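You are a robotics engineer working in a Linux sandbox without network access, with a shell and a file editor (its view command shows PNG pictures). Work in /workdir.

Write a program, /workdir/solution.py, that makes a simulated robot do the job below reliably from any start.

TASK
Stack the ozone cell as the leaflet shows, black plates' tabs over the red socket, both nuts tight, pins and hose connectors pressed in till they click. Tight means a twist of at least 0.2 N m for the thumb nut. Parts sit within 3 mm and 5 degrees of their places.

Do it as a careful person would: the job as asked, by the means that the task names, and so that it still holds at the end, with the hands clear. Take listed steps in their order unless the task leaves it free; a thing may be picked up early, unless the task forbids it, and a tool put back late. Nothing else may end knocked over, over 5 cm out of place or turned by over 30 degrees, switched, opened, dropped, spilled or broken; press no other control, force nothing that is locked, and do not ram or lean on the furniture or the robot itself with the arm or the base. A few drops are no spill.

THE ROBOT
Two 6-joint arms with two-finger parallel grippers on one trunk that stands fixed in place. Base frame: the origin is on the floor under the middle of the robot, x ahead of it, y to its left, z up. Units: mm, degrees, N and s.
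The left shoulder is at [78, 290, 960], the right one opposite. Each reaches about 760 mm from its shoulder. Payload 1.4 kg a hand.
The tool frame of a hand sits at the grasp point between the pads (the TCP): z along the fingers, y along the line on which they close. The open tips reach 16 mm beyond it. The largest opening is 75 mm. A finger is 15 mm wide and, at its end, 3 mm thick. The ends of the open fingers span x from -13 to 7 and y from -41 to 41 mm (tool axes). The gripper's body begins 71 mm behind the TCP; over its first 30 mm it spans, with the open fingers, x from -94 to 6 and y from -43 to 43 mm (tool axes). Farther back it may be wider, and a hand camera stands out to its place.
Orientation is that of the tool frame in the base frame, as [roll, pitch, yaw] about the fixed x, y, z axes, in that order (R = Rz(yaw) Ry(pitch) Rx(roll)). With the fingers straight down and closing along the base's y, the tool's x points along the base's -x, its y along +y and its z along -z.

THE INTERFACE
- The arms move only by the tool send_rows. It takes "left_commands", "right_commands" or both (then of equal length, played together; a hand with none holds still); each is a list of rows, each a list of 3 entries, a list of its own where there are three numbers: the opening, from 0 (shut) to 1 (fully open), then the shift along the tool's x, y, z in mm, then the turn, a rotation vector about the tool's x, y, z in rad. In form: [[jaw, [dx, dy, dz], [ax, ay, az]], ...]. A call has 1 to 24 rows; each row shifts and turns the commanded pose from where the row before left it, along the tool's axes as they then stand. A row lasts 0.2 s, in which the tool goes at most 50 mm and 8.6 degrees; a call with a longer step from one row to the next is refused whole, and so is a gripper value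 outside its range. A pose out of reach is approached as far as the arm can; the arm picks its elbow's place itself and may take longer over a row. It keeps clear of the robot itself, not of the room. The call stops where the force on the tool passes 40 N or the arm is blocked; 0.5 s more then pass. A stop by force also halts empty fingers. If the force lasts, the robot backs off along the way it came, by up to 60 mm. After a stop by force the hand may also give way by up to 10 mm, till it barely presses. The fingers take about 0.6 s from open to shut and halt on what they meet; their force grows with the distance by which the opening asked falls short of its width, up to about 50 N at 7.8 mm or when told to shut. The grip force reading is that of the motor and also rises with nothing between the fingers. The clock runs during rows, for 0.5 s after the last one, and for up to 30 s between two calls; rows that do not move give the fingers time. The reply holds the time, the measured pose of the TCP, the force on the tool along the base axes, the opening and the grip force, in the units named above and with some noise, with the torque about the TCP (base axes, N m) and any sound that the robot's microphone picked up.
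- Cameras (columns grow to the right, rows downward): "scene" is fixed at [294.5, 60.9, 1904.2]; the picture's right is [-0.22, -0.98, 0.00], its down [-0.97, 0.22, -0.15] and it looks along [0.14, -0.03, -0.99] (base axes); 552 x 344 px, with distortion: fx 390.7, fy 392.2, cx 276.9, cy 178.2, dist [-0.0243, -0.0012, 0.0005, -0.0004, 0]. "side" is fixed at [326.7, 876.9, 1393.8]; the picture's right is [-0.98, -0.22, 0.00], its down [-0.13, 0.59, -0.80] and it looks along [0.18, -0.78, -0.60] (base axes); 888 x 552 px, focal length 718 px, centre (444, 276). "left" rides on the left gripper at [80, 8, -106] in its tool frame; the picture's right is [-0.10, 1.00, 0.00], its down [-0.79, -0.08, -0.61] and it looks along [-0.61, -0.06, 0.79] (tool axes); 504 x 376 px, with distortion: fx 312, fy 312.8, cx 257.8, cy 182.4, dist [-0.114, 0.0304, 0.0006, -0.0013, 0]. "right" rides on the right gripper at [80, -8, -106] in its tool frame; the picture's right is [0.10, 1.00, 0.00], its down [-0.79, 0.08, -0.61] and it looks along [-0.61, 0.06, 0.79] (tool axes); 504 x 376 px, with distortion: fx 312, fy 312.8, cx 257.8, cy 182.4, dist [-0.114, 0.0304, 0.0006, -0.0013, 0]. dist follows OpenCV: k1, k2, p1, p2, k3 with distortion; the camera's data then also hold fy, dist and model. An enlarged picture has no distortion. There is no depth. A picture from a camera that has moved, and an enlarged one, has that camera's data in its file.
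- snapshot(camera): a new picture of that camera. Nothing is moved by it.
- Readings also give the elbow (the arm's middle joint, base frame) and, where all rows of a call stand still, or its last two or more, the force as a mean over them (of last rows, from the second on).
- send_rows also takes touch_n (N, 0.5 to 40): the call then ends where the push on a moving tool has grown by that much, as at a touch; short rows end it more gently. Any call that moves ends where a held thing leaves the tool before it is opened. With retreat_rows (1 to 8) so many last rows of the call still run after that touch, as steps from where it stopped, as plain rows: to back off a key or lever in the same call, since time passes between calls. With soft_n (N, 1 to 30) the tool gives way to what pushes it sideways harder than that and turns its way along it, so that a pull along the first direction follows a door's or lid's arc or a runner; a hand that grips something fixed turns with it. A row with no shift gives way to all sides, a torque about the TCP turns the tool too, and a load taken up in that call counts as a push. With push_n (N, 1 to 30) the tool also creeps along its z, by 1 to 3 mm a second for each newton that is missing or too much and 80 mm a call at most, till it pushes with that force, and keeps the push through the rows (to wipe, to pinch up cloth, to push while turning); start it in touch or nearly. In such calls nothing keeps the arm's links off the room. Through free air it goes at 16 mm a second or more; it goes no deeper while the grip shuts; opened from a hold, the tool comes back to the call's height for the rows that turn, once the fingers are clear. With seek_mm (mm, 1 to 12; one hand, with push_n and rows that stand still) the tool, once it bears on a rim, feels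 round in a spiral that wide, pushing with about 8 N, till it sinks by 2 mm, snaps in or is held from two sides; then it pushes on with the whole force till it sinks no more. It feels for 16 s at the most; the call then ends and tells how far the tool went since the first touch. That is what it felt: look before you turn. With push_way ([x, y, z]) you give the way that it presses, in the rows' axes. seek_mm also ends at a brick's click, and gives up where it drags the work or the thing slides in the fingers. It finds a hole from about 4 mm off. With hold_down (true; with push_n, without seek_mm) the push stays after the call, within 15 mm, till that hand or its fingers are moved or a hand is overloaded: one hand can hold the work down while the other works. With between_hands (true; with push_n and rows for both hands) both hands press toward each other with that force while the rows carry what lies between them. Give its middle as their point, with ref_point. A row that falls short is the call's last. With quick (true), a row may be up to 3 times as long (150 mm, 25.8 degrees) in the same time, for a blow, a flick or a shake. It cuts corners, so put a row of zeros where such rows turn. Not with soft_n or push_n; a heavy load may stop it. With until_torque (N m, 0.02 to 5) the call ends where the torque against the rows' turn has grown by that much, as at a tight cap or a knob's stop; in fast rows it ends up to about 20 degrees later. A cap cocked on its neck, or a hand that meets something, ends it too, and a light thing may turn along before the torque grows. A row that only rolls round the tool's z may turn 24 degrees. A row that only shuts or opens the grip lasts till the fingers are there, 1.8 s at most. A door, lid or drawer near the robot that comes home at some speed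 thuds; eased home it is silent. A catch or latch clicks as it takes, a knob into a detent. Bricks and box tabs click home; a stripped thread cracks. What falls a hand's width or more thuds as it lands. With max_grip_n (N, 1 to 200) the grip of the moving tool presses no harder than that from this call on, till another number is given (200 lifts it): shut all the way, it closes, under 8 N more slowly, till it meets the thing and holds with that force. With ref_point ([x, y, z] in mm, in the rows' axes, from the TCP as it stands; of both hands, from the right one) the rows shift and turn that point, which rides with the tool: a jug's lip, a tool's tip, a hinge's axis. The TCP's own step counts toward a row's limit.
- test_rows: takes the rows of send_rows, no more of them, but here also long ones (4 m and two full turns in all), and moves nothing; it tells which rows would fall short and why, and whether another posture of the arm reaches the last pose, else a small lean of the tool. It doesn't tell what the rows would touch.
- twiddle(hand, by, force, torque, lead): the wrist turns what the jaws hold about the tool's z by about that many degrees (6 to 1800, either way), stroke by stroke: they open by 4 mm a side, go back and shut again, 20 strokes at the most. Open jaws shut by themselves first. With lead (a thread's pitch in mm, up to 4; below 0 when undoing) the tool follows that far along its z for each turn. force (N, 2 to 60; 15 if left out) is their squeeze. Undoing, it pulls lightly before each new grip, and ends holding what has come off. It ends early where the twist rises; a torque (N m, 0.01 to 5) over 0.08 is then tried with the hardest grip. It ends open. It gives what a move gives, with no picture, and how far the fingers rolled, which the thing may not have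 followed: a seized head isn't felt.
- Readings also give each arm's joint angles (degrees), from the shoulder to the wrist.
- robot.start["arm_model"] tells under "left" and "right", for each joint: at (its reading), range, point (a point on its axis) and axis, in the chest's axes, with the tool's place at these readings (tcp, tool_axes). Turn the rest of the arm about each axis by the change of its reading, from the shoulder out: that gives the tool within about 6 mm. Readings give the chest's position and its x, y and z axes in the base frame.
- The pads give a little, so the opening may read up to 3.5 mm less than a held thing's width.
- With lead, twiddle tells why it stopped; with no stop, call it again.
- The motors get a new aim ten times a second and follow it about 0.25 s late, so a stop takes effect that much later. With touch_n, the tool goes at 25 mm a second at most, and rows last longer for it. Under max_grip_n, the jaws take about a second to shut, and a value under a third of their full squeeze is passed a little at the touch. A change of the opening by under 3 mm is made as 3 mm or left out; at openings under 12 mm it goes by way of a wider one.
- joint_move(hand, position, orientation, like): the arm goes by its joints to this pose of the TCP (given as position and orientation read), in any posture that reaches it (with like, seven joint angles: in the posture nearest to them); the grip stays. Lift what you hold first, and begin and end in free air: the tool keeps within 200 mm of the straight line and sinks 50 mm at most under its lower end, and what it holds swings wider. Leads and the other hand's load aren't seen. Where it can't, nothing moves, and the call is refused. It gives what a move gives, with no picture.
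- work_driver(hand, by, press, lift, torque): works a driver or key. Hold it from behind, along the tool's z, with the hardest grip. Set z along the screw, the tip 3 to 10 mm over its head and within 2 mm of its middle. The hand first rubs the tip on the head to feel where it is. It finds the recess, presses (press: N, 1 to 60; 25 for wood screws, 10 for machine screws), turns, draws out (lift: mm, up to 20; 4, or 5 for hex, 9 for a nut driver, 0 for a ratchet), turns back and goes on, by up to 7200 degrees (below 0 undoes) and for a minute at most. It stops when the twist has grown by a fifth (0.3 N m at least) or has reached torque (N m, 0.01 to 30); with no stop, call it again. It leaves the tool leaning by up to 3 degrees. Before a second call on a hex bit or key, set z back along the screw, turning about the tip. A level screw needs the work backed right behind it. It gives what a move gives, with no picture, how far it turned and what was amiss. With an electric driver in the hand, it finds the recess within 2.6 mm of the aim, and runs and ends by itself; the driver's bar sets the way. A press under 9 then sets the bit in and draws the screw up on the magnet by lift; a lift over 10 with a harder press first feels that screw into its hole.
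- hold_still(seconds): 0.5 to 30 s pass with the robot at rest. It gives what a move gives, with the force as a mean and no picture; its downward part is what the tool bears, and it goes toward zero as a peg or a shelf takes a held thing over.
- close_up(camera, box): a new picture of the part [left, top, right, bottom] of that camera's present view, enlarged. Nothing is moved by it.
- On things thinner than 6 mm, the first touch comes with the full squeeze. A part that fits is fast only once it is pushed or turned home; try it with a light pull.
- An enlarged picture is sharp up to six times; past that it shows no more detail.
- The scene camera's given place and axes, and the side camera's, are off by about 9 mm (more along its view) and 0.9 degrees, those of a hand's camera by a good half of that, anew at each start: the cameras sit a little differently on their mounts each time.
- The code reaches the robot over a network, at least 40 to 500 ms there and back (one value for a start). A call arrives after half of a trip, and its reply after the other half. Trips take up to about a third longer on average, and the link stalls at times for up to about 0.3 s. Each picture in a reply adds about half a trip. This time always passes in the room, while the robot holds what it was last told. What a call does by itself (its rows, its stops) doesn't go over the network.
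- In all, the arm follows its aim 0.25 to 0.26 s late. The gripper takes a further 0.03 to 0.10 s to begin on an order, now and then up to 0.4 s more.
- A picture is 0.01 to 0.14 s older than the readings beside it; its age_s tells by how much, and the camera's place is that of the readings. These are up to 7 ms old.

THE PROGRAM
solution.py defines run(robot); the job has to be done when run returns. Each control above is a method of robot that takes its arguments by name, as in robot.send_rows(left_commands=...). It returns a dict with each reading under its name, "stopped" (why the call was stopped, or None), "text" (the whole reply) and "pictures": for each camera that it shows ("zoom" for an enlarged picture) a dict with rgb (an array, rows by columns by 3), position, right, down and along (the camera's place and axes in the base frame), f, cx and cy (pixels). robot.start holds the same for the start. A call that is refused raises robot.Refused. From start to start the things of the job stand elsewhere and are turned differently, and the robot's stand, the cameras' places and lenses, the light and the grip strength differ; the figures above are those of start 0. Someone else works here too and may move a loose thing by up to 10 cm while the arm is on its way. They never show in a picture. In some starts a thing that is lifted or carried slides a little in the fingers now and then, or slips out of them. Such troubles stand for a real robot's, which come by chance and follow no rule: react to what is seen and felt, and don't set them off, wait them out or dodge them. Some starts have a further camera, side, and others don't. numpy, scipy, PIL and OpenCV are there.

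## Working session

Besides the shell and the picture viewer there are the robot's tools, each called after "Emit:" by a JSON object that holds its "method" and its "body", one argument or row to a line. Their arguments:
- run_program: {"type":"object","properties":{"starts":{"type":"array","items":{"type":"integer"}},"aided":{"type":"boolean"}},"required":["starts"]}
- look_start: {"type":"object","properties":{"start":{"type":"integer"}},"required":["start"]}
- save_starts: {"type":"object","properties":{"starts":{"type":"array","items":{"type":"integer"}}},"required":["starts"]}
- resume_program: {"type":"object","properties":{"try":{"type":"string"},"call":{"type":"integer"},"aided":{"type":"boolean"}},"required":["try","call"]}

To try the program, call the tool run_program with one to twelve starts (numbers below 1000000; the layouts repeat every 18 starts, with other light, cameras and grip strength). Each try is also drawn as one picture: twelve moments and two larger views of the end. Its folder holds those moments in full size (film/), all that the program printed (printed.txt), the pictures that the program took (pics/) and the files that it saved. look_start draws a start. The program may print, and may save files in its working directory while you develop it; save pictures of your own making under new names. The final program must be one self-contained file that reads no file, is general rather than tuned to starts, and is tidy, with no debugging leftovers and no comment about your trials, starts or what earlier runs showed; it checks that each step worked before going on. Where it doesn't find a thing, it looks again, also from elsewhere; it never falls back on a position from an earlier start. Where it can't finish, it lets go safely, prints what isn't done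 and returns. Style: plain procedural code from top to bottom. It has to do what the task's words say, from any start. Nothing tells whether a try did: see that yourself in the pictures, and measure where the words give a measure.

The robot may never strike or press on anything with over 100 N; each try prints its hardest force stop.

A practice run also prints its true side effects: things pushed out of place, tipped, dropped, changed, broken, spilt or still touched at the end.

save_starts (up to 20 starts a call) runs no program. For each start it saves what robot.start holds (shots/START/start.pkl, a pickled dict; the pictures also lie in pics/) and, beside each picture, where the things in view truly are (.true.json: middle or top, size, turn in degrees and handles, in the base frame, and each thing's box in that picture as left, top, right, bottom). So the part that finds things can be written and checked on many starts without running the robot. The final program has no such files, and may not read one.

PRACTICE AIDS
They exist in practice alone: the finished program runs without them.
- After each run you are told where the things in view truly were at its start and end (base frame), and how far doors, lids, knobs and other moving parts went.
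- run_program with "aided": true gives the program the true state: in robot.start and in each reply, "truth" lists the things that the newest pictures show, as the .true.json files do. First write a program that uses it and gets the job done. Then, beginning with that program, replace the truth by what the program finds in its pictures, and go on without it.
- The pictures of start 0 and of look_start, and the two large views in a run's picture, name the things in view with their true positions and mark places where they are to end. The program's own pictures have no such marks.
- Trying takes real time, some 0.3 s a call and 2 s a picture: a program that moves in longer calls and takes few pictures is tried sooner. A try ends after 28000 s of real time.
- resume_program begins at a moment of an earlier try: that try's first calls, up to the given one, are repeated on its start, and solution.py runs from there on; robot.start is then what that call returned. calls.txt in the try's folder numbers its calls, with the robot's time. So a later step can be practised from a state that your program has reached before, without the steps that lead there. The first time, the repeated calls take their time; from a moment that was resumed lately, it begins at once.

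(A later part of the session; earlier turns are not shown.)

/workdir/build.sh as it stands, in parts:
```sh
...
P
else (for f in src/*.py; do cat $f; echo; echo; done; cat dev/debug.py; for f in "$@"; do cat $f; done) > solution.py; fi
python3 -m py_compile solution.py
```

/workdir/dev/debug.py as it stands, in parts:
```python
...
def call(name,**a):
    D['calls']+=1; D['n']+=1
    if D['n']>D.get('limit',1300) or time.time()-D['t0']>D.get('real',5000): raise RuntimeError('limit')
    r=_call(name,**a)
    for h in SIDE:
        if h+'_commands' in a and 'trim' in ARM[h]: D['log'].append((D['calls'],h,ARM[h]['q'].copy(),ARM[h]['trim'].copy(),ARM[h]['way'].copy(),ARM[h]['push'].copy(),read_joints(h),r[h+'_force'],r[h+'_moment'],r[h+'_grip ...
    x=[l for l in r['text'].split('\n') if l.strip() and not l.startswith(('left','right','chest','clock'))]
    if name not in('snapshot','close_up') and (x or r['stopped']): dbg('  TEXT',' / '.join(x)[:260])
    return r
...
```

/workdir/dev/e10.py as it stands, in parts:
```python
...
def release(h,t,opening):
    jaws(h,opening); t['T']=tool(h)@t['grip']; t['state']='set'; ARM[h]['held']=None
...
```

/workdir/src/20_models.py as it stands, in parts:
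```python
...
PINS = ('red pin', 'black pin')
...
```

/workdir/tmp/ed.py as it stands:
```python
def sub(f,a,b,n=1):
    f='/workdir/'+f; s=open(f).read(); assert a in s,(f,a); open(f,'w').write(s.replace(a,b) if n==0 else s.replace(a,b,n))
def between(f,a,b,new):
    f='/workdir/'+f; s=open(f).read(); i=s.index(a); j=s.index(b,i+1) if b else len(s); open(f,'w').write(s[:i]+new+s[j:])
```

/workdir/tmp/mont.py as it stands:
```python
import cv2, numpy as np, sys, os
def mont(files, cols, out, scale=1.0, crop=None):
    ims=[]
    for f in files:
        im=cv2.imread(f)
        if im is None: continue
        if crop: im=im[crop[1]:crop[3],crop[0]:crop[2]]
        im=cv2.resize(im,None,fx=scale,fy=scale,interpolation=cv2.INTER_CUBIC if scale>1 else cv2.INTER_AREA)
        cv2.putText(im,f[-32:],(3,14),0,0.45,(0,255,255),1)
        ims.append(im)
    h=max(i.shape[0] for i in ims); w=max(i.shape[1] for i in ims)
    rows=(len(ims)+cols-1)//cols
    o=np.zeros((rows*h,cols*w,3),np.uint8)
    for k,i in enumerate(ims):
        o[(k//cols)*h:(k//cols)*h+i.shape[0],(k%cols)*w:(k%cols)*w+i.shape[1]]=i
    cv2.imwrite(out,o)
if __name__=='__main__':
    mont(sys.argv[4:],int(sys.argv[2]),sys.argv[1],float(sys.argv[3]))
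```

```bash
cd /workdir; grep -v " near " runs/035_start6/log.txt | cut -c1-170
```

```text
507 left 41.5 True [-25.9 51. 56. 71.1 8.3 81.5] [-25.9 51.1 55.8 71.4 8.8 81.3]
507 right 32.3 True [-75. -5. 105. 80. 0. 0.] [-75. -6. 105.4 79.8 0.1 0.2]
507 ((end plate set [-0.1 -0.4 57.3]) (bush set [60.9 1.2 63.5]) (bush set [-61.8 0.1 68.7]) (nut set [62. -0. 84.]) (nut loose [-36.4 127.6 -4.5]) (red pin loose [-437.9
509 move 14 red pin [539.6 -398.4 746. ] r[w15 45/0>45/0 d0]
515 look red pin (0.86 128 2.65) [540.5 -397.4 745.9] <p515>
518 down 0.45 [0. 0.1 0.5] (0.20 -0.50 0.20)
524 base (end plate base) (0.79 120 2.77) [-0.3 0.3 0.5 1.3 -2.4 -0.6] <p524>
525 held red pin (0.73 0.74) 197 [-0.3 -0. 0.3 -0.5 -1. 0.3] 13.3
525 tip <p525>
526 held red pin (0.63 0.63) 180 [-0.7 0.1 0.3 0.1 0.7 -0.1] 13.3
528 over [97. 2. 103.9] tilt[0.2 -0.6] F[-1.3 1.4 -0.1] TRUE [497. 134. 886.] tilt 1 err [0.7 3. 2.1]
535 land 0 1.51 [100.2 -0. 36.7] (-0.20 -0.20 0.60) 13.3
536 up 0 0 [99.9 -0.6 38.1] tilt[-0.2 0.1] F[0.3 -0.2 -0.9]
538 peck [101.4 -0.4 24. ] tilt[-0.2 0.1] F[0.3 -0.2 1.9] TRUE [499. 137. 807.] tilt 1 err [-0. 3.8 1.2]
541 left [498.2 138. 767.2] TRUE [500. 138. 796.] tilt 0 err [-1.4 0.1 12.2]
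541 move 14 red pin [498.2 138. 767.2] l[w15 10/0>10/0 d0]
547 look red pin (0.82 119 9.18) [497.7 137.9 764.7] <p547>
551 down -1.78 [-0.8 -0. -1.8] (-0.40 0.60 1.40)
557 base (end plate base) (0.63 166 0.30) [-0.4 -0.5 0.7 0.9 -3.8 2.7] <p557>
558 held red pin (0.75 0.77) 194 [-0.2 -0.4 3. -0.1 3. 0.1] 13.3
558 tip <p558>
559 held red pin (0.53 0.55) 164 [0.9 -0.1 1.9 0. -1.2 -0. ] 13.3
561 over [98. 0.5 106.5] tilt[0. -0.2] F[-0.5 0.6 -0.1] TRUE [503. 139. 887.] tilt 2 err [-3.8 -1.2 3.7]
563 land 0 0.29 [98.4 2.8 36.1] (0.40 -1.00 0.80) 13.3
564 up 0 0 [97.8 1.2 39.5] tilt[0.1 -0.5] F[-0.4 -1.5 -0.8]
566 peck [97. 1.8 24.3] tilt[0.3 -0.5] F[-0. 0.2 1.5] TRUE [502. 139. 805.] tilt 2 err [-4.5 -2.2 3.5]
567 up 0 0 [97.7 2.2 26.1] tilt[0.3 -0.6] F[-0.7 -0.2 -1.1]
569 peck [96.4 2.2 15.6] tilt[0.5 -0.4] F[-0.7 0. 2.7] TRUE [501. 139. 796.] tilt 2 err [-4.1 -2.7 3.8]
572 push 4 [97. 2.2 15.3] tilt[0.4 -0.5] F[-0.4 -1.4 4.3] TRUE [501. 139. 796.] tilt 2 err [-4. -2.1 3.6]
575 push 8 [97.4 2.7 14.5] tilt[0.3 -0.7] F[0.2 1.6 5.3] TRUE [501. 139. 796.] tilt 2 err [-4.3 -1.8 2.7]
578 push 12 [97.2 2.9 13.3] tilt[0.3 -0.5] F[-0.7 1. 11.2] TRUE [501. 139. 796.] tilt 2 err [-4.7 -2. 1.5]
580 TEXT heard: snap
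581 push 16 [97.4 3.7 11.5] tilt[0.3 -0.6] F[-0.9 1.3 16.1] TRUE [501. 139. 795.] tilt 2 err [-5.5 -1.8 0.7]
584 push 20 [97.6 4. 10.6] tilt[0.1 -0.7] F[1.3 1. 20.6] TRUE [501. 139. 795.] tilt 2 err [-5.7 -1.7 -0.2]
587 push 24 [98.1 5.9 8.4] tilt[0. -1.] F[-0.2 1.2 25. ] TRUE [501. 139. 795.] tilt 2 err [-7.4 -1.3 -2.4]
590 push 28 [99.3 8.3 3.4] tilt[-0.2 -1.5] F[-0.6 1.1 27.4] TRUE [501. 139. 795.] tilt 2 err [-9.4 -0.4 -7.3]
592 TEXT stops so far: 1 / stopped in row 5 (left hand): the arm was blocked; the commanded pose is now the measured one
593 TEXT stops so far: 1
594 TEXT stops so far: 1
595 left [498.5 138. 757. ] TRUE [500. 138. 795.] tilt 0 err [-1.1 0.1 3. ]
595 move 14 red pin [498.5 138. 757. ] l[w15 10/0>10/0 d0]
596 TEXT stops so far: 1
597 TEXT stops so far: 1
599 look red pin (0.76 122 4.45) [498.6 138.1 754.5] <p599>
600 TEXT stops so far: 1
601 TEXT stops so far: 1
602 TEXT stops so far: 1
602 down -0.51 [0.6 0.6 -0.5] (0.30 -0.20 1.20)
603 TEXT stops so far: 1
604 TEXT stops so far: 1
605 TEXT stops so far: 1
606 TEXT heard: pop / stops so far: 1
607 TEXT stops so far: 1
608 base (end plate base) (0.63 166 0.82) [-0.4 -0.6 0.8 1.1 -3.6 2.4] <p608>
609 held red pin (0.90 0.92) 263 [1. -0.4 -1.8 -0. -3.4 0. ] 13.6
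609 tip <p609>
610 held red pin (0.78 0.80) 143 [0.1 -0. 1.4 0. -0.5 -0. ] 13.6
611 TEXT stops so far: 1
612 over [98.7 1.3 104.5] tilt[0.1 -0.4] F[0.6 2.3 -1.7] TRUE [501. 140. 888.] tilt 0 err [-2.4 -1.4 0.7]
613 TEXT stops so far: 1
614 TEXT stops so far: 1
615 TEXT stops so far: 1
616 TEXT stops so far: 1
617 TEXT stops so far: 1
618 TEXT stops so far: 1
619 TEXT stops so far: 1
619 land 0 0.77 [98.5 2. 35.7] (-0.80 -0.40 0.50) 13.6
620 TEXT stops so far: 1
620 up 0 0 [98.4 1.4 39.1] tilt[0.1 -0.6] F[-0.9 -0. -0.9]
621 TEXT stops so far: 1
622 peck [97.6 -0.2 21.9] tilt[0.4 -0.1] F[0.8 0.6 0.9] TRUE [502. 139. 806.] tilt 0 err [-2.8 -1.5 0.1]
623 TEXT stops so far: 1
623 up 0 0 [97.3 -0.7 26.3] tilt[0.4 -0.1] F[-1. -1.8 -0.4]
624 TEXT stops so far: 1
625 peck [97.1 0.5 13.2] tilt[0.5 -0.3] F[-0.3 1.8 0.7] TRUE [502. 139. 797.] tilt 0 err [-3.4 -1.9 0.4]
626 TEXT stops so far: 1
627 TEXT stops so far: 1
628 push 4 [97.5 0.5 12.1] tilt[0.4 -0.4] F[0.8 0.6 5.3] TRUE [502. 139. 796.] tilt 0 err [-3.3 -1.6 0.4]
629 TEXT stops so far: 1
630 TEXT stops so far: 1
631 push 8 [97.8 0.6 11. ] tilt[0.4 -0.4] F[-1.2 -1.1 8.1] TRUE [502. 139. 796.] tilt 1 err [-3.4 -1.3 -0.7]
632 TEXT stops so far: 1
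633 TEXT heard: snap / stops so far: 1
634 push 12 [97.7 0.5 9.1] tilt[0.2 -0.3] F[-0.9 -0.7 13.3] TRUE [502. 138. 795.] tilt 0 err [-3.4 -0.6 -1.7]
635 TEXT stops so far: 1
636 TEXT stops so far: 1
637 push 16 [98.1 0.5 8.2] tilt[0.2 -0.3] F[-1.4 0. 17.1] TRUE [502. 138. 795.] tilt 0 err [-3.4 -0.1 -2.6]
638 TEXT stops so far: 1
639 TEXT stops so far: 1
640 push 20 [98.3 0.9 7.3] tilt[0.2 -0.4] F[-0.7 1. 22.4] TRUE [502. 138. 795.] tilt 0 err [-3.8 0. -3.5]
641 TEXT stops so far: 1
642 TEXT stops so far: 1
643 push 24 [98.5 1.6 6.1] tilt[0.1 -0.6] F[0.1 1.8 24.2] TRUE [502. 138. 795.] tilt 0 err [-4.4 0.1 -4.7]
644 TEXT stops so far: 1
645 TEXT stops so far: 1
646 push 28 [99.3 4. 2.9] tilt[-0.1 -0.9] F[-0.4 1.4 28.3] TRUE [502. 138. 795.] tilt 0 err [-6.6 0.8 -7.9]
647 TEXT stops so far: 1
648 TEXT stops so far: 2 / stopped in row 5 (left hand): the arm was blocked; the commanded pose is now the measured one
649 TEXT stops so far: 2
650 TEXT stops so far: 2
651 left [498.6 138. 754. ] TRUE [502. 138. 795.] tilt 0 err [-3.1 0.1 -0. ]
651 move 14 red pin [498.6 138. 754. ] l[w15 10/0>10/0 d0]
652 TEXT stops so far: 2
653 TEXT stops so far: 2
655 look red pin (0.82 123 0.99) [498.7 138.3 753.5] <p655>
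656 TEXT stops so far: 2
657 TEXT stops so far: 2
658 TEXT stops so far: 2
658 down -2.56 [-0.9 0.6 -2.6] (-1.90 -0.20 0.00)
659 TEXT stops so far: 2
660 TEXT stops so far: 2
661 TEXT stops so far: 2
662 TEXT heard: pop / stops so far: 2
663 TEXT stops so far: 2
664 base (end plate base) (0.65 167 0.21) [-0.5 -0.6 0.7 0.9 -3.8 2.7] <p664>
665 held red pin (0.86 0.89) 260 [1.1 -0.7 -2.2 0.1 -4.2 0. ] 13.6
665 tip <p665>
666 held red pin (0.73 0.74) 142 [-1.3 -0.1 0.5 -0.1 1. 0. ] 13.6
667 TEXT stops so far: 2
668 over [99.3 1.8 106.1] tilt[-0.3 0.1] F[0.7 3.3 -1.7] TRUE [499. 140. 889.] tilt 0 err [-1.3 -1.2 1.4]
669 TEXT stops so far: 2
670 TEXT stops so far: 2
671 TEXT stops so far: 2
672 TEXT stops so far: 2
673 TEXT stops so far: 2
674 TEXT stops so far: 2
674 land 0 0.29 [99.4 2.6 36.8] (-1.60 0.40 -0.20) 13.6
675 TEXT stops so far: 2
675 up 0 0 [98.8 0.3 40.1] tilt[0.2 -0.3] F[-1.5 -2.3 -0.4]
676 TEXT stops so far: 2
677 peck [98.1 0.9 21.7] tilt[0.4 -0.2] F[0.6 2.7 0.5] TRUE [501. 139. 805.] tilt 1 err [-2.8 -1.2 0.9]
678 TEXT stops so far: 2
678 up 0 0 [98.1 0.7 26.6] tilt[0.4 -0.3] F[0.6 -0.3 0.2]
679 TEXT stops so far: 2
680 peck [97.3 1. 13.7] tilt[0.5 -0.4] F[-0.3 0. 1.1] TRUE [500. 139. 797.] tilt 1 err [-1.8 -1.9 0.9]
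681 TEXT stops so far: 2
682 TEXT stops so far: 2
683 push 4 [98.2 1. 12.6] tilt[0.4 -0.6] F[-0.3 -0.7 4.7] TRUE [500. 139. 796.] tilt 1 err [-1.8 -1.1 0.9]
684 TEXT stops so far: 2
685 TEXT stops so far: 2
686 push 8 [98.3 1.2 11.3] tilt[0.4 -0.6] F[-0.2 -0.7 9.4] TRUE [500. 139. 796.] tilt 1 err [-2. -1. -0.4]
687 TEXT stops so far: 2
688 TEXT heard: snap / stops so far: 2
689 push 12 [98.1 1.6 9.5] tilt[0.5 -0.5] F[-0.8 -0.4 13.6] TRUE [500. 139. 795.] tilt 1 err [-2.4 -1.1 -1.2]
690 TEXT stops so far: 2
691 TEXT stops so far: 2
692 push 16 [98.3 2.1 8.7] tilt[0.3 -0.7] F[-0.1 3.6 16.7] TRUE [500. 139. 795.] tilt 1 err [-2.8 -1. -2.1]
693 TEXT stops so far: 2
694 TEXT stops so far: 2
695 push 20 [98.5 2.1 7.6] tilt[0.3 -0.8] F[-0.7 0.7 22.8] TRUE [500. 139. 795.] tilt 1 err [-2.7 -0.9 -3.2]
696 TEXT stops so far: 2
697 TEXT stops so far: 2
698 push 24 [98.6 2.9 6.6] tilt[0.3 -0.8] F[0.1 1.9 24.7] TRUE [500. 139. 795.] tilt 0 err [-3.5 -0.7 -4.2]
699 TEXT stops so far: 2
700 TEXT stops so far: 2
701 push 28 [99.8 6.3 2.2] tilt[0.1 -1.6] F[-0.7 2. 27.3] TRUE [500. 138. 795.] tilt 0 err [-6.4 1.2 -8.5]
702 TEXT stops so far: 2
703 TEXT stops so far: 3 / stopped in row 5 (left hand): the arm was blocked; the commanded pose is now the measured one
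704 TEXT stops so far: 3
705 TEXT stops so far: 3
706 left [498.6 137.9 754.4] TRUE [500. 138. 795.] tilt 0 err [-1.1 -0. 0.4]
706 move 14 red pin [498.6 137.9 754.4] l[w15 10/0>10/0 d0]
707 TEXT stops so far: 3
708 TEXT stops so far: 3
710 look red pin (0.78 123 0.84) [498.9 138. 754. ] <p710>
711 TEXT stops so far: 3
712 TEXT stops so far: 3
713 TEXT stops so far: 3
713 down -1.16 [0.1 0.6 -1.2] (-0.60 0.70 0.50)
714 TEXT stops so far: 3
715 TEXT stops so far: 3
716 TEXT heard: pop / stops so far: 3
717 TEXT stops so far: 3
718 TEXT stops so far: 3
719 base (end plate base) (0.69 165 0.13) [-0.5 -0.5 0.7 0.9 -3.8 2.7] <p719>
720 held red pin (0.78 0.81) 255 [1.9 -0.4 -2.7 -0.1 -2.1 0. ] 13.6
720 tip <p720>
721 held red pin (0.71 0.74) 145 [-1.8 -0.2 0.3 -0.2 1.5 0. ] 13.6
722 TEXT stops so far: 3
723 over [98. 2.1 106.4] tilt[0.1 -0.3] F[0.4 2.7 -0.8] TRUE [500. 139. 890.] tilt 1 err [-2.4 -1.3 0.6]
724 TEXT stops so far: 3
725 TEXT stops so far: 3
726 TEXT stops so far: 3
727 TEXT stops so far: 3
728 TEXT stops so far: 3
729 TEXT stops so far: 3
730 TEXT stops so far: 3
730 land 0 0.58 [99.4 3.1 34.1] (-2.20 1.30 0.20) 13.6
731 TEXT stops so far: 3
731 up 0 0 [98.7 -0. 40.5] tilt[0.2 -0.1] F[-1.1 -1.6 0.1]
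732 TEXT stops so far: 3
733 peck [98.4 0.4 23. ] tilt[0.2 -0.1] F[-0.6 0.6 0.6] TRUE [501. 140. 806.] tilt 1 err [-2.5 -2. 1.2]
734 TEXT stops so far: 3
734 up 0 0 [98.5 0.7 27.4] tilt[0.2 -0.3] F[0.6 1.4 -1. ]
735 TEXT stops so far: 3
736 peck [97.8 1.1 13.8] tilt[0.5 -0.3] F[-0.2 1.3 0.2] TRUE [500. 139. 797.] tilt 1 err [-2.1 -1.5 1. ]
737 TEXT stops so far: 3
738 TEXT stops so far: 3
739 push 4 [98. 1.6 12.6] tilt[0.3 -0.6] F[0.5 0.3 3.1] TRUE [500. 139. 796.] tilt 1 err [-2.4 -1.4 0.9]
740 TEXT stops so far: 3
741 TEXT stops so far: 3
742 push 8 [98.6 1.5 11.4] tilt[0.3 -0.5] F[-1.1 -1.5 9.7] TRUE [500. 139. 796.] tilt 1 err [-2.4 -0.8 -0.3]
743 TEXT stops so far: 3
744 TEXT heard: snap / stops so far: 3
745 push 12 [98.6 2.3 9.6] tilt[0.3 -0.8] F[-0.6 2.3 13. ] TRUE [500. 139. 795.] tilt 1 err [-3. -0.8 -1.2]
746 TEXT stops so far: 3
747 TEXT stops so far: 3
748 push 16 [98.2 2.8 8.5] tilt[0.1 -0.8] F[-0.8 1.9 16.9] TRUE [500. 139. 795.] tilt 1 err [-3.5 -1.3 -2.3]
749 TEXT stops so far: 3
750 TEXT stops so far: 3
751 push 20 [98.7 3.1 7.6] tilt[0.2 -0.9] F[-0.9 1.6 20.3] TRUE [500. 139. 795.] tilt 1 err [-3.7 -0.8 -3.2]
752 TEXT stops so far: 3
753 TEXT stops so far: 3
754 push 24 [98.8 3.5 6.6] tilt[0.1 -1. ] F[0.2 2.8 25.1] TRUE [500. 139. 795.] tilt 1 err [-4.1 -0.8 -4.2]
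755 TEXT stops so far: 3
756 TEXT stops so far: 3
757 push 28 [99.4 6.3 3.6] tilt[-0. -1.6] F[-0.5 0.2 28.8] TRUE [500. 139. 795.] tilt 0 err [-6.6 -0.2 -7.2]
758 TEXT stops so far: 3
759 TEXT stops so far: 4 / stopped in row 5 (left hand): the arm was blocked; the commanded pose is now the measured one
760 TEXT stops so far: 4
761 TEXT stops so far: 4
762 left [498.5 137.8 754.3] TRUE [500. 138. 795.] tilt 0 err [-1.2 -0.1 0.3]
762 move 14 red pin [498.5 137.8 754.3] l[w15 10/0>10/0 d0]
763 TEXT stops so far: 4
764 TEXT stops so far: 4
766 look red pin (0.78 124 0.53) [498.7 138. 754. ] <p766>
767 TEXT stops so far: 4
768 TEXT stops so far: 4
769 TEXT stops so far: 4
769 down -1.66 [-0.7 0.9 -1.7] (-0.70 0.60 -0.40)
770 TEXT stops so far: 4
771 TEXT stops so far: 4
772 TEXT heard: pop / stops so far: 4
773 TEXT stops so far: 4
774 TEXT stops so far: 4
775 base (end plate base) (0.61 193 0.54) [-0.5 -0.4 0.6 0.6 -4.1 3. ] <p775>
776 held red pin (0.68 0.69) 248 [0.9 -0.5 0.4 0.1 2.1 0. ] 13.6
776 tip <p776>
777 held red pin (0.58 0.62) 162 [1.8 -0. 2.8 0. -2.3 -0.1] 13.6
778 TEXT stops so far: 4
779 over [99.2 2.1 106.7] tilt[-0.3 -0.3] F[1. 2.9 -0.6] TRUE [499. 140. 888.] tilt 1 err [-1.5 -1.4 2.9]
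780 TEXT stops so far: 4
781 TEXT stops so far: 4
781 land 0 0.28 [99.3 5.3 33.4] (-2.30 -0.20 0.40) 13.6
782 TEXT stops so far: 4
782 up 0 0 [98.8 3. 39.2] tilt[0.1 -0.8] F[0.5 0.5 -1.2]
783 TEXT stops so far: 4
784 peck [98.3 2.6 23.2] tilt[0.4 -0.6] F[0.1 0.2 0.5] TRUE [498. 140. 805.] tilt 2 err [-1.5 -2.1 2.4]
785 TEXT stops so far: 4
785 up 0 0 [98.1 1.9 26.8] tilt[0.4 -0.5] F[-0.3 -1.4 -0.7]
786 TEXT stops so far: 4
787 peck [97.5 3.2 14.8] tilt[0.5 -0.7] F[0. 1.2 2. ] TRUE [498. 139. 796.] tilt 2 err [-2. -1.8 3. ]
788 TEXT stops so far: 4
789 TEXT stops so far: 4
790 push 4 [97.7 3.4 14.7] tilt[0.4 -0.8] F[-0.2 -0.6 3.5] TRUE [498. 139. 796.] tilt 2 err [-2.2 -1.7 2.9]
791 TEXT stops so far: 4
792 TEXT stops so far: 4
793 push 8 [98. 3.5 13.5] tilt[0.3 -0.9] F[-0.1 0.8 6.1] TRUE [498. 139. 796.] tilt 2 err [-2.2 -1.5 1.7]
794 TEXT stops so far: 4
795 TEXT heard: snap / stops so far: 4
796 push 12 [98. 4.1 11.2] tilt[0.3 -1. ] F[0.6 1.8 10.9] TRUE [498. 139. 795.] tilt 2 err [-2.7 -1.4 0.4]
797 TEXT stops so far: 4
798 TEXT stops so far: 4
799 push 16 [98.2 4.1 10.5] tilt[0.4 -0.9] F[-1.9 0.7 18. ] TRUE [498. 139. 795.] tilt 2 err [-2.8 -1.2 -0.3]
800 TEXT stops so far: 4
801 TEXT stops so far: 4
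802 push 20 [98.5 4.6 9.6] tilt[0.3 -1.1] F[-0.2 1.6 21.8] TRUE [498. 139. 795.] tilt 2 err [-3.2 -1. -1.1]
803 TEXT stops so far: 4
804 TEXT stops so far: 4
805 push 24 [98.8 6.1 8.1] tilt[0.1 -1.5] F[-0. 1.7 23.9] TRUE [497. 139. 795.] tilt 2 err [-3.5 -0.8 -2.7]
806 TEXT stops so far: 4
807 TEXT stops so far: 4
808 push 28 [99.2 8.2 5.1] tilt[0.1 -1.7] F[-1.4 0.7 27.8] TRUE [497. 139. 795.] tilt 1 err [-5.5 -0.4 -5.7]
809 TEXT stops so far: 4
810 TEXT stops so far: 5 / stopped in row 5 (left hand): the arm was blocked; the commanded pose is now the measured one
811 TEXT stops so far: 5
812 TEXT stops so far: 5
813 left [498.3 137.8 756.1] TRUE [497. 139. 795.] tilt 0 err [1.7 -1.1 2.1]
813 CK 14 clock 1977.7 real 843
813 move 16 connector [408. -499.4 748.1] r[w16 -20/0>70/0 d0]
814 TEXT stops so far: 5
815 TEXT stops so far: 5
816 TEXT stops so far: 5
817 TEXT stops so far: 5
819 look connector (0.61 376 1.22) [406. -500.8 749.4] <p819>
820 TEXT stops so far: 5
821 TEXT stops so far: 5
822 TEXT stops so far: 5
822 down 0.67 [-0.5 0.3 0.7] (-0.80 0.40 0.50)
823 TEXT stops so far: 5
824 TEXT stops so far: 5
825 TEXT stops so far: 5
826 TEXT stops so far: 5
827 TEXT stops so far: 5
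828 base (base) (0.62 143 0.90) [-0.3 0.4 0.4 1.3 -2.4 -0.4] <p828>
829 held connector (0.62 0.62) 522 [-0.5 0.2 -0.1 -0.1 0.6 -0.2] 14.3
830 TEXT stops so far: 5
831 over [20.3 4.3 104.2] tilt[0.3 0. ] F[-0.2 1.3 -0. ] TRUE [701. -331. 748.] tilt 90 err [-205.5 391. 122.7]
832 TEXT stops so far: 5
833 TEXT stops so far: 5
834 TEXT stops so far: 5
835 TEXT stops so far: 5
835 land 0 0.06 [21.8 -1.1 75. ] (0.10 -1.30 1.70) 14.6
836 base (end plate base) (0.66 94 3.07) [-0.5 0.3 0.5 1.4 -2.2 -0.7] <p836>
837 held connector (0.65 0.65) 419 [-0.1 0. 0.1 0. 0. -0.1] 14.6
837 at [20.1 -2.2 74.9]
838 TEXT stops so far: 5
839 TEXT stops so far: 5
840 TEXT stops so far: 5
840 land 1 0.20 [21. 0.2 73.7] (0.20 -1.30 1.70) 14.6
841 base (end plate base) (0.56 120 1.47) [-0.5 0.3 0.5 1.4 -2.2 -0.7] <p841>
842 held connector (0.64 0.64) 417 [-0.1 0. 0.1 -0. -0.1 0. ] 14.6
842 at [21.2 -0. 74.3]
843 TEXT stops so far: 5
844 TEXT stops so far: 5
845 TEXT stops so far: 5
846 TEXT stops so far: 5
847 TEXT stops so far: 5
847 land 2 0.16 [21.1 -0.4 73.5] (-0.80 -0.40 0.90) 14.6
847 at [21.2 -0.5 74. ]
848 TEXT stops so far: 5
849 TEXT stops so far: 5
850 TEXT stops so far: 5
851 TEXT stops so far: 5
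851 land 3 0.33 [22. -0.9 74.7] (-2.00 -2.10 3.30) 14.6
851 at [22. -0.9 74.7]
852 TEXT stops so far: 5
853 TEXT stops so far: 5
854 TEXT stops so far: 5
855 TEXT stops so far: 5
855 land 4 0.19 [19.8 1.4 76.2] (-0.40 -0.50 2.60) 14.3
855 at [19.7 1.5 75.9]
856 TEXT stops so far: 5
857 TEXT stops so far: 5
858 TEXT stops so far: 5
859 TEXT stops so far: 5
860 TEXT stops so far: 5
860 land 5 0.17 [21.8 0.7 75.8] (-1.20 -1.20 3.40) 14.3
860 at [21.7 0.8 75.6]
861 TEXT stops so far: 5
862 TEXT stops so far: 5
863 TEXT stops so far: 5
864 TEXT stops so far: 5
864 land 6 0.40 [19.8 -2.2 75.6] (-1.10 -0.80 2.90) 14.3
864 at [19.8 -2.2 75.5]
865 TEXT stops so far: 5
866 TEXT stops so far: 5
867 TEXT stops so far: 5
868 TEXT stops so far: 5
869 TEXT stops so far: 5
869 land 7 0.28 [19.7 -0.6 75.5] (-0.10 -0.80 1.10) 14.3
869 at [19.7 -0.6 75.4]
870 TEXT stops so far: 5
871 TEXT stops so far: 5
872 TEXT stops so far: 5
873 TEXT stops so far: 5
873 land 8 0.24 [23.6 -0.5 75.2] (-0.20 -1.50 2.10) 14.3
873 at [23.6 -0.5 75.2]
874 TEXT stops so far: 5
874 TROUBLE the connector does not go into its place
875 TEXT stops so far: 5
876 TEXT stops so far: 5
877 TEXT stops so far: 5
878 base () (0.56 120 1.47) [-0.3 0.2 0.4 1.3 -2.5 -0.6] <p878>
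879 held connector (0.60 0.60) 484 [0.4 -0. -0.2 -0. -0.1 0.1] 14.3
880 TEXT stops so far: 5
881 TEXT stops so far: 5
882 TEXT stops so far: 5
883 TEXT stops so far: 5
884 TEXT stops so far: 5
885 TEXT stops so far: 5
886 TEXT stops so far: 5
887 TEXT stops so far: 5
888 TEXT stops so far: 5
893 CK 16 clock 2201.9 real 1085
893 move 15 black pin [583. -401.3 746. ] r[w15 20/0>20/0 d0]
894 TEXT stops so far: 5
895 TEXT stops so far: 5
896 TEXT stops so far: 5
898 look black pin (0.94 124 4.57) [585.7 -403.4 745.9] <p898>
899 TEXT stops so far: 5
900 TEXT stops so far: 5
901 TEXT stops so far: 5
901 down -1.14 [-0.9 -0.3 -1.1] (-1.40 0.10 0.00)
902 TEXT stops so far: 5
903 TEXT stops so far: 5
904 TEXT stops so far: 5
905 TEXT stops so far: 5
906 TEXT stops so far: 5
907 base (end plate base) (0.71 254 2.91) [-0.4 0.2 0.4 1.3 -2.5 0.1] <p907>
908 held black pin (0.69 0.71) 192 [0.1 0.6 1.5 0.2 -0.8 -0.2] 13.6
908 tip <p908>
909 held black pin (0.65 0.67) 167 [-3.2 0.3 -0.6 0.2 2.9 -0.1] 13.6
910 TEXT stops so far: 5
911 over [-99.4 1.6 105.3] tilt[0.2 -0.6] F[-1.2 3.5 -1. ] TRUE ?
912 TEXT stops so far: 5
913 TEXT stops so far: 5
914 TEXT stops so far: 5
915 TEXT stops so far: 5
916 TEXT stops so far: 5
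917 TEXT stops so far: 5
917 land 0 0.51 [-99.7 2.2 42.6] (-1.20 -0.20 -0.10) 13.6
918 TEXT stops so far: 5
918 up 0 0 [-98. -1. 48.3] tilt[0. 0.] F[1.2 -1.8 -1. ]
919 TEXT stops so far: 5
920 peck [-98.3 0.1 20.5] tilt[0.2 -0.1] F[-0.9 -0.2 0.2] TRUE ?
921 TEXT stops so far: 5
921 up 0 0 [-98.8 0.3 25.3] tilt[0.3 -0.3] F[-0.1 0.7 -0.6]
922 TEXT stops so far: 5
923 peck [-97.6 -0.8 13.9] tilt[0. 0.] F[0.4 0.5 0.5] TRUE ?
924 TEXT stops so far: 5
925 TEXT stops so far: 5
926 push 4 [-97.4 0.2 10.3] tilt[0.2 -0.1] F[-0.6 0.1 0.4] TRUE ?
927 TEXT stops so far: 5
928 TEXT stops so far: 5
929 push 8 [-97.7 0.3 7.9] tilt[0.1 -0.3] F[-0.4 0.1 9.3] TRUE ?
930 TEXT stops so far: 5
931 TEXT heard: snap / stops so far: 5
932 push 12 [-97.2 0.9 6.1] tilt[0.1 -0.3] F[0.3 -1.7 13.1] TRUE ?
933 TEXT stops so far: 5
934 TEXT stops so far: 5
935 push 16 [-97.9 1.4 5.3] tilt[0.1 -0.4] F[-0.2 -0.2 17.8] TRUE ?
936 TEXT stops so far: 5
937 TEXT stops so far: 5
938 push 20 [-97.8 3.1 3.9] tilt[0.3 -0.8] F[0.3 0.6 21.5] TRUE ?
939 TEXT stops so far: 5
940 TEXT stops so far: 5
941 push 24 [-98.8 5.8 1.6] tilt[0.5 -1.2] F[0.5 1.1 25. ] TRUE ?
942 TEXT stops so far: 5
943 TEXT stops so far: 5
944 push 28 [-100.3 7.9 -4.1] tilt[0.7 -1.8] F[-0.5 0.1 28.5] TRUE ?
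945 TEXT stops so far: 6 / stopped in row 1 (right hand): the arm was blocked; the commanded pose is now the measured one
946 TEXT stops so far: 6
947 TEXT stops so far: 6
948 left [500.2 -59.1 751.9] TRUE ?
948 move 15 black pin [500.2 -59.1 751.9] r[w15 15/0>15/0 d0]
949 TEXT stops so far: 6
950 TEXT stops so far: 6
952 look black pin (0.86 117 1.57) [500.6 -59.1 752.5] <p952>
953 TEXT stops so far: 6
954 TEXT stops so far: 6
955 TEXT stops so far: 6
956 TEXT stops so far: 6
956 down -2.17 [-0.7 0.5 -2.2] (0.20 -0.60 1.10)
957 TEXT stops so far: 6
958 TEXT stops so far: 6
959 TEXT heard: pop / stops so far: 6
960 TEXT stops so far: 6
961 TEXT stops so far: 6
962 base (end plate base) (0.65 293 0.56) [-0.4 0.2 0.3 1.1 -2.2 -0.2] <p962>
963 held black pin (0.82 0.82) 201 [-0.4 0.3 0.7 0. -0.6 -0.1] 13.3
963 tip <p963>
964 held black pin (0.77 0.77) 156 [-0.2 -0. 0.2 -0. 0. 0. ] 13.3
965 TEXT stops so far: 6
966 over [-98.2 -0.6 106.5] tilt[-0.2 0.3] F[-2.8 2.5 -0.9] TRUE ?
967 TEXT stops so far: 6
968 TEXT stops so far: 6
969 TEXT stops so far: 6
970 TEXT stops so far: 6
971 TEXT stops so far: 6
972 TEXT stops so far: 6
973 TEXT stops so far: 6
973 land 0 0.84 [-98.3 1. 46.1] (0.10 -1.30 -0.10) 13.3
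974 TEXT stops so far: 6
974 up 0 0 [-97.3 -1.5 49.8] tilt[-0.1 0.4] F[1.5 -1.9 0.5]
975 TEXT stops so far: 6
976 peck [-97.7 -0.3 21.6] tilt[-0.1 0.4] F[1.3 0.4 1.8] TRUE ?
977 TEXT stops so far: 6
977 up 0 0 [-97.6 -0.4 28.7] tilt[-0. 0.2] F[-0.6 1.3 -0. ]
978 TEXT stops so far: 6
979 peck [-97.4 -0.6 15.6] tilt[-0.1 0.4] F[0.7 -0.7 0.2] TRUE ?
980 TEXT stops so far: 6
981 TEXT stops so far: 6
982 push 4 [-97.4 0.5 13.3] tilt[0. 0.1] F[0.9 0.2 1.1] TRUE ?
983 TEXT stops so far: 6
984 TEXT stops so far: 6
985 push 8 [-97.3 0.6 8.5] tilt[0. 0.1] F[0.4 -0.5 7.5] TRUE ?
986 TEXT stops so far: 6
987 TEXT stops so far: 6
988 push 12 [-97.5 1.1 7.2] tilt[0.1 -0.1] F[-0.9 1.7 11.9] TRUE ?
989 TEXT stops so far: 6
990 TEXT heard: snap / stops so far: 6
991 push 16 [-97.1 0.8 5.3] tilt[-0. 0.2] F[0.9 -1.7 17. ] TRUE ?
992 TEXT stops so far: 6
993 TEXT stops so far: 6
994 push 20 [-97. 1.5 4.4] tilt[0. 0.1] F[-0.3 -0.3 20.5] TRUE ?
995 TEXT stops so far: 6
996 TEXT stops so far: 6
997 push 24 [-97.6 3.6 2.1] tilt[0.2 -0.3] F[0.3 -1.6 24.9] TRUE ?
998 TEXT stops so far: 6
999 TEXT stops so far: 6
1000 push 28 [-99. 6. -3.3] tilt[0.4 -0.7] F[-1.5 1.2 27. ] TRUE ?
1001 TEXT stops so far: 6
1002 TEXT stops so far: 7 / stopped in row 3 (right hand): the arm was blocked; the commanded pose is now the measured one
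1003 TEXT stops so far: 7
1004 TEXT stops so far: 7
1005 left [500. -59.2 751.6] TRUE ?
1005 move 15 black pin [500. -59.2 751.6] r[w15 15/0>15/0 d0]
1006 TEXT stops so far: 7
1007 TEXT stops so far: 7
1009 look black pin (0.87 111 2.05) [500.5 -59.2 752.1] <p1009>
1010 TEXT stops so far: 7
1011 TEXT stops so far: 7
1012 TEXT stops so far: 7
1012 down -1.22 [-0.1 -0.1 -1.2] (-0.30 -0.40 0.40)
1013 TEXT stops so far: 7
1014 TEXT stops so far: 7
1015 TEXT heard: pop / stops so far: 7
1016 TEXT stops so far: 7
1017 TEXT stops so far: 7
1018 base (base) (0.51 342 11.1) [-0.3 0.1 0.2 0.9 -1.9 -0.9] <p1018>
1019 held black pin (0.83 0.84) 190 [0.1 0.4 0.3 0.1 -0.3 -0.1] 13.6
1019 tip <p1019>
1020 held black pin (0.87 0.87) 160 [-0.3 -0. 0. -0. 0.2 0. ] 13.6
1021 TEXT stops so far: 7
1022 over [-97.6 -0.2 107.4] tilt[-0.2 0.3] F[-1.9 2.7 -1.2] TRUE ?
1023 TEXT stops so far: 7
1024 TEXT stops so far: 7
1025 TEXT stops so far: 7
1025 land 0 0.08 [-98.8 0.6 51.2] (-0.70 -0.10 4.00) 13.6
1026 base (end plate base) (0.58 332 8.18) [-0.5 0.3 0.1 0.6 -2. -1.4] <p1026>
1027 held black pin (0.82 0.82) 140 [0. 0. -0. -0. -0.4 0. ] 13.6
1027 at [-99.4 -2.2 51.2]
1028 TEXT stops so far: 7
1029 TEXT stops so far: 7
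1030 TEXT stops so far: 7
1031 TEXT stops so far: 7
1032 TEXT stops so far: 7
1032 land 1 0.33 [-98.2 1.3 51. ] (-2.70 -2.60 3.00) 13.3
1033 base (base) (0.59 345 2.99) [-0.5 0.3 0.1 0.6 -2. -1.5] <p1033>
1034 held black pin (0.63 0.64) 140 [-0.1 -0. 0.3 0.1 -0.5 -0. ] 13.3
1034 at [-97.8 0.8 51.1]
1035 TEXT stops so far: 7
1036 TEXT stops so far: 7
1037 TEXT stops so far: 7
1037 land 2 0.33 [-98.3 -0. 51.2] (-3.40 -1.50 2.30) 13.3
1037 at [-98.3 -0. 51.3]
1038 TEXT stops so far: 7
1039 TEXT stops so far: 7
1040 TEXT stops so far: 7
1041 TEXT stops so far: 7
1042 TEXT stops so far: 7
1043 TEXT stops so far: 7
1044 TEXT stops so far: 7
1044 land 3 0.54 [-96. -3.9 51.3] (-0.50 -0.80 3.20) 13.3
1044 at [-96. -3.9 51.3]
1045 TEXT stops so far: 7
1046 TEXT stops so far: 7
1047 TEXT stops so far: 7
1048 TEXT stops so far: 7
1049 TEXT stops so far: 7
1049 land 4 0.26 [-100.8 6.3 41.7] (1.50 0.10 0.00) 13.3
1050 TEXT stops so far: 7
1050 up 0 0 [-99.4 2.3 46.7] tilt[0.3 -0.6] F[-1. 2.4 -0.2]
1051 TEXT stops so far: 7
1052 peck [-97.9 1.4 21.8] tilt[0.2 -0.4] F[0.7 -1.2 1.2] TRUE ?
1053 TEXT stops so far: 7
1053 up 0 0 [-98.3 2.2 23.3] tilt[0.3 -0.4] F[-1. -0.1 -0.7]
1054 TEXT stops so far: 7
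1055 peck [-98. 1.4 21.3] tilt[-0. -0.] F[0.5 -0.1 5.6] TRUE ?
1056 EXC for s in np.cumsum(speeds) / speeds.sum()]) ^^^^^^^^^^^^^^^^^^^^^^^^^^^^^^^^^^^^^^^^^^^ File "solution.py", line 560, in play send(hand, rows[i:i + 24], **option
1056 CK exc clock 2565.7 real 1510
```

```bash
cd /workdir
python3 - <<'E'
import sys; sys.path.insert(0,'tmp')
from ed import *
sub('dev/debug.py',"not l.startswith(('left','right','chest','clock'))","not l.startswith(('left','right','chest','clock','stops so far'))")
E
python3 tmp/mont.py tmp/a.png 2 1 runs/035_start6/p819.jpg runs/035_start6/p828.jpg runs/035_start6/p837.jpg runs/035_start6/p842.jpg
```

```text
(no output)
```

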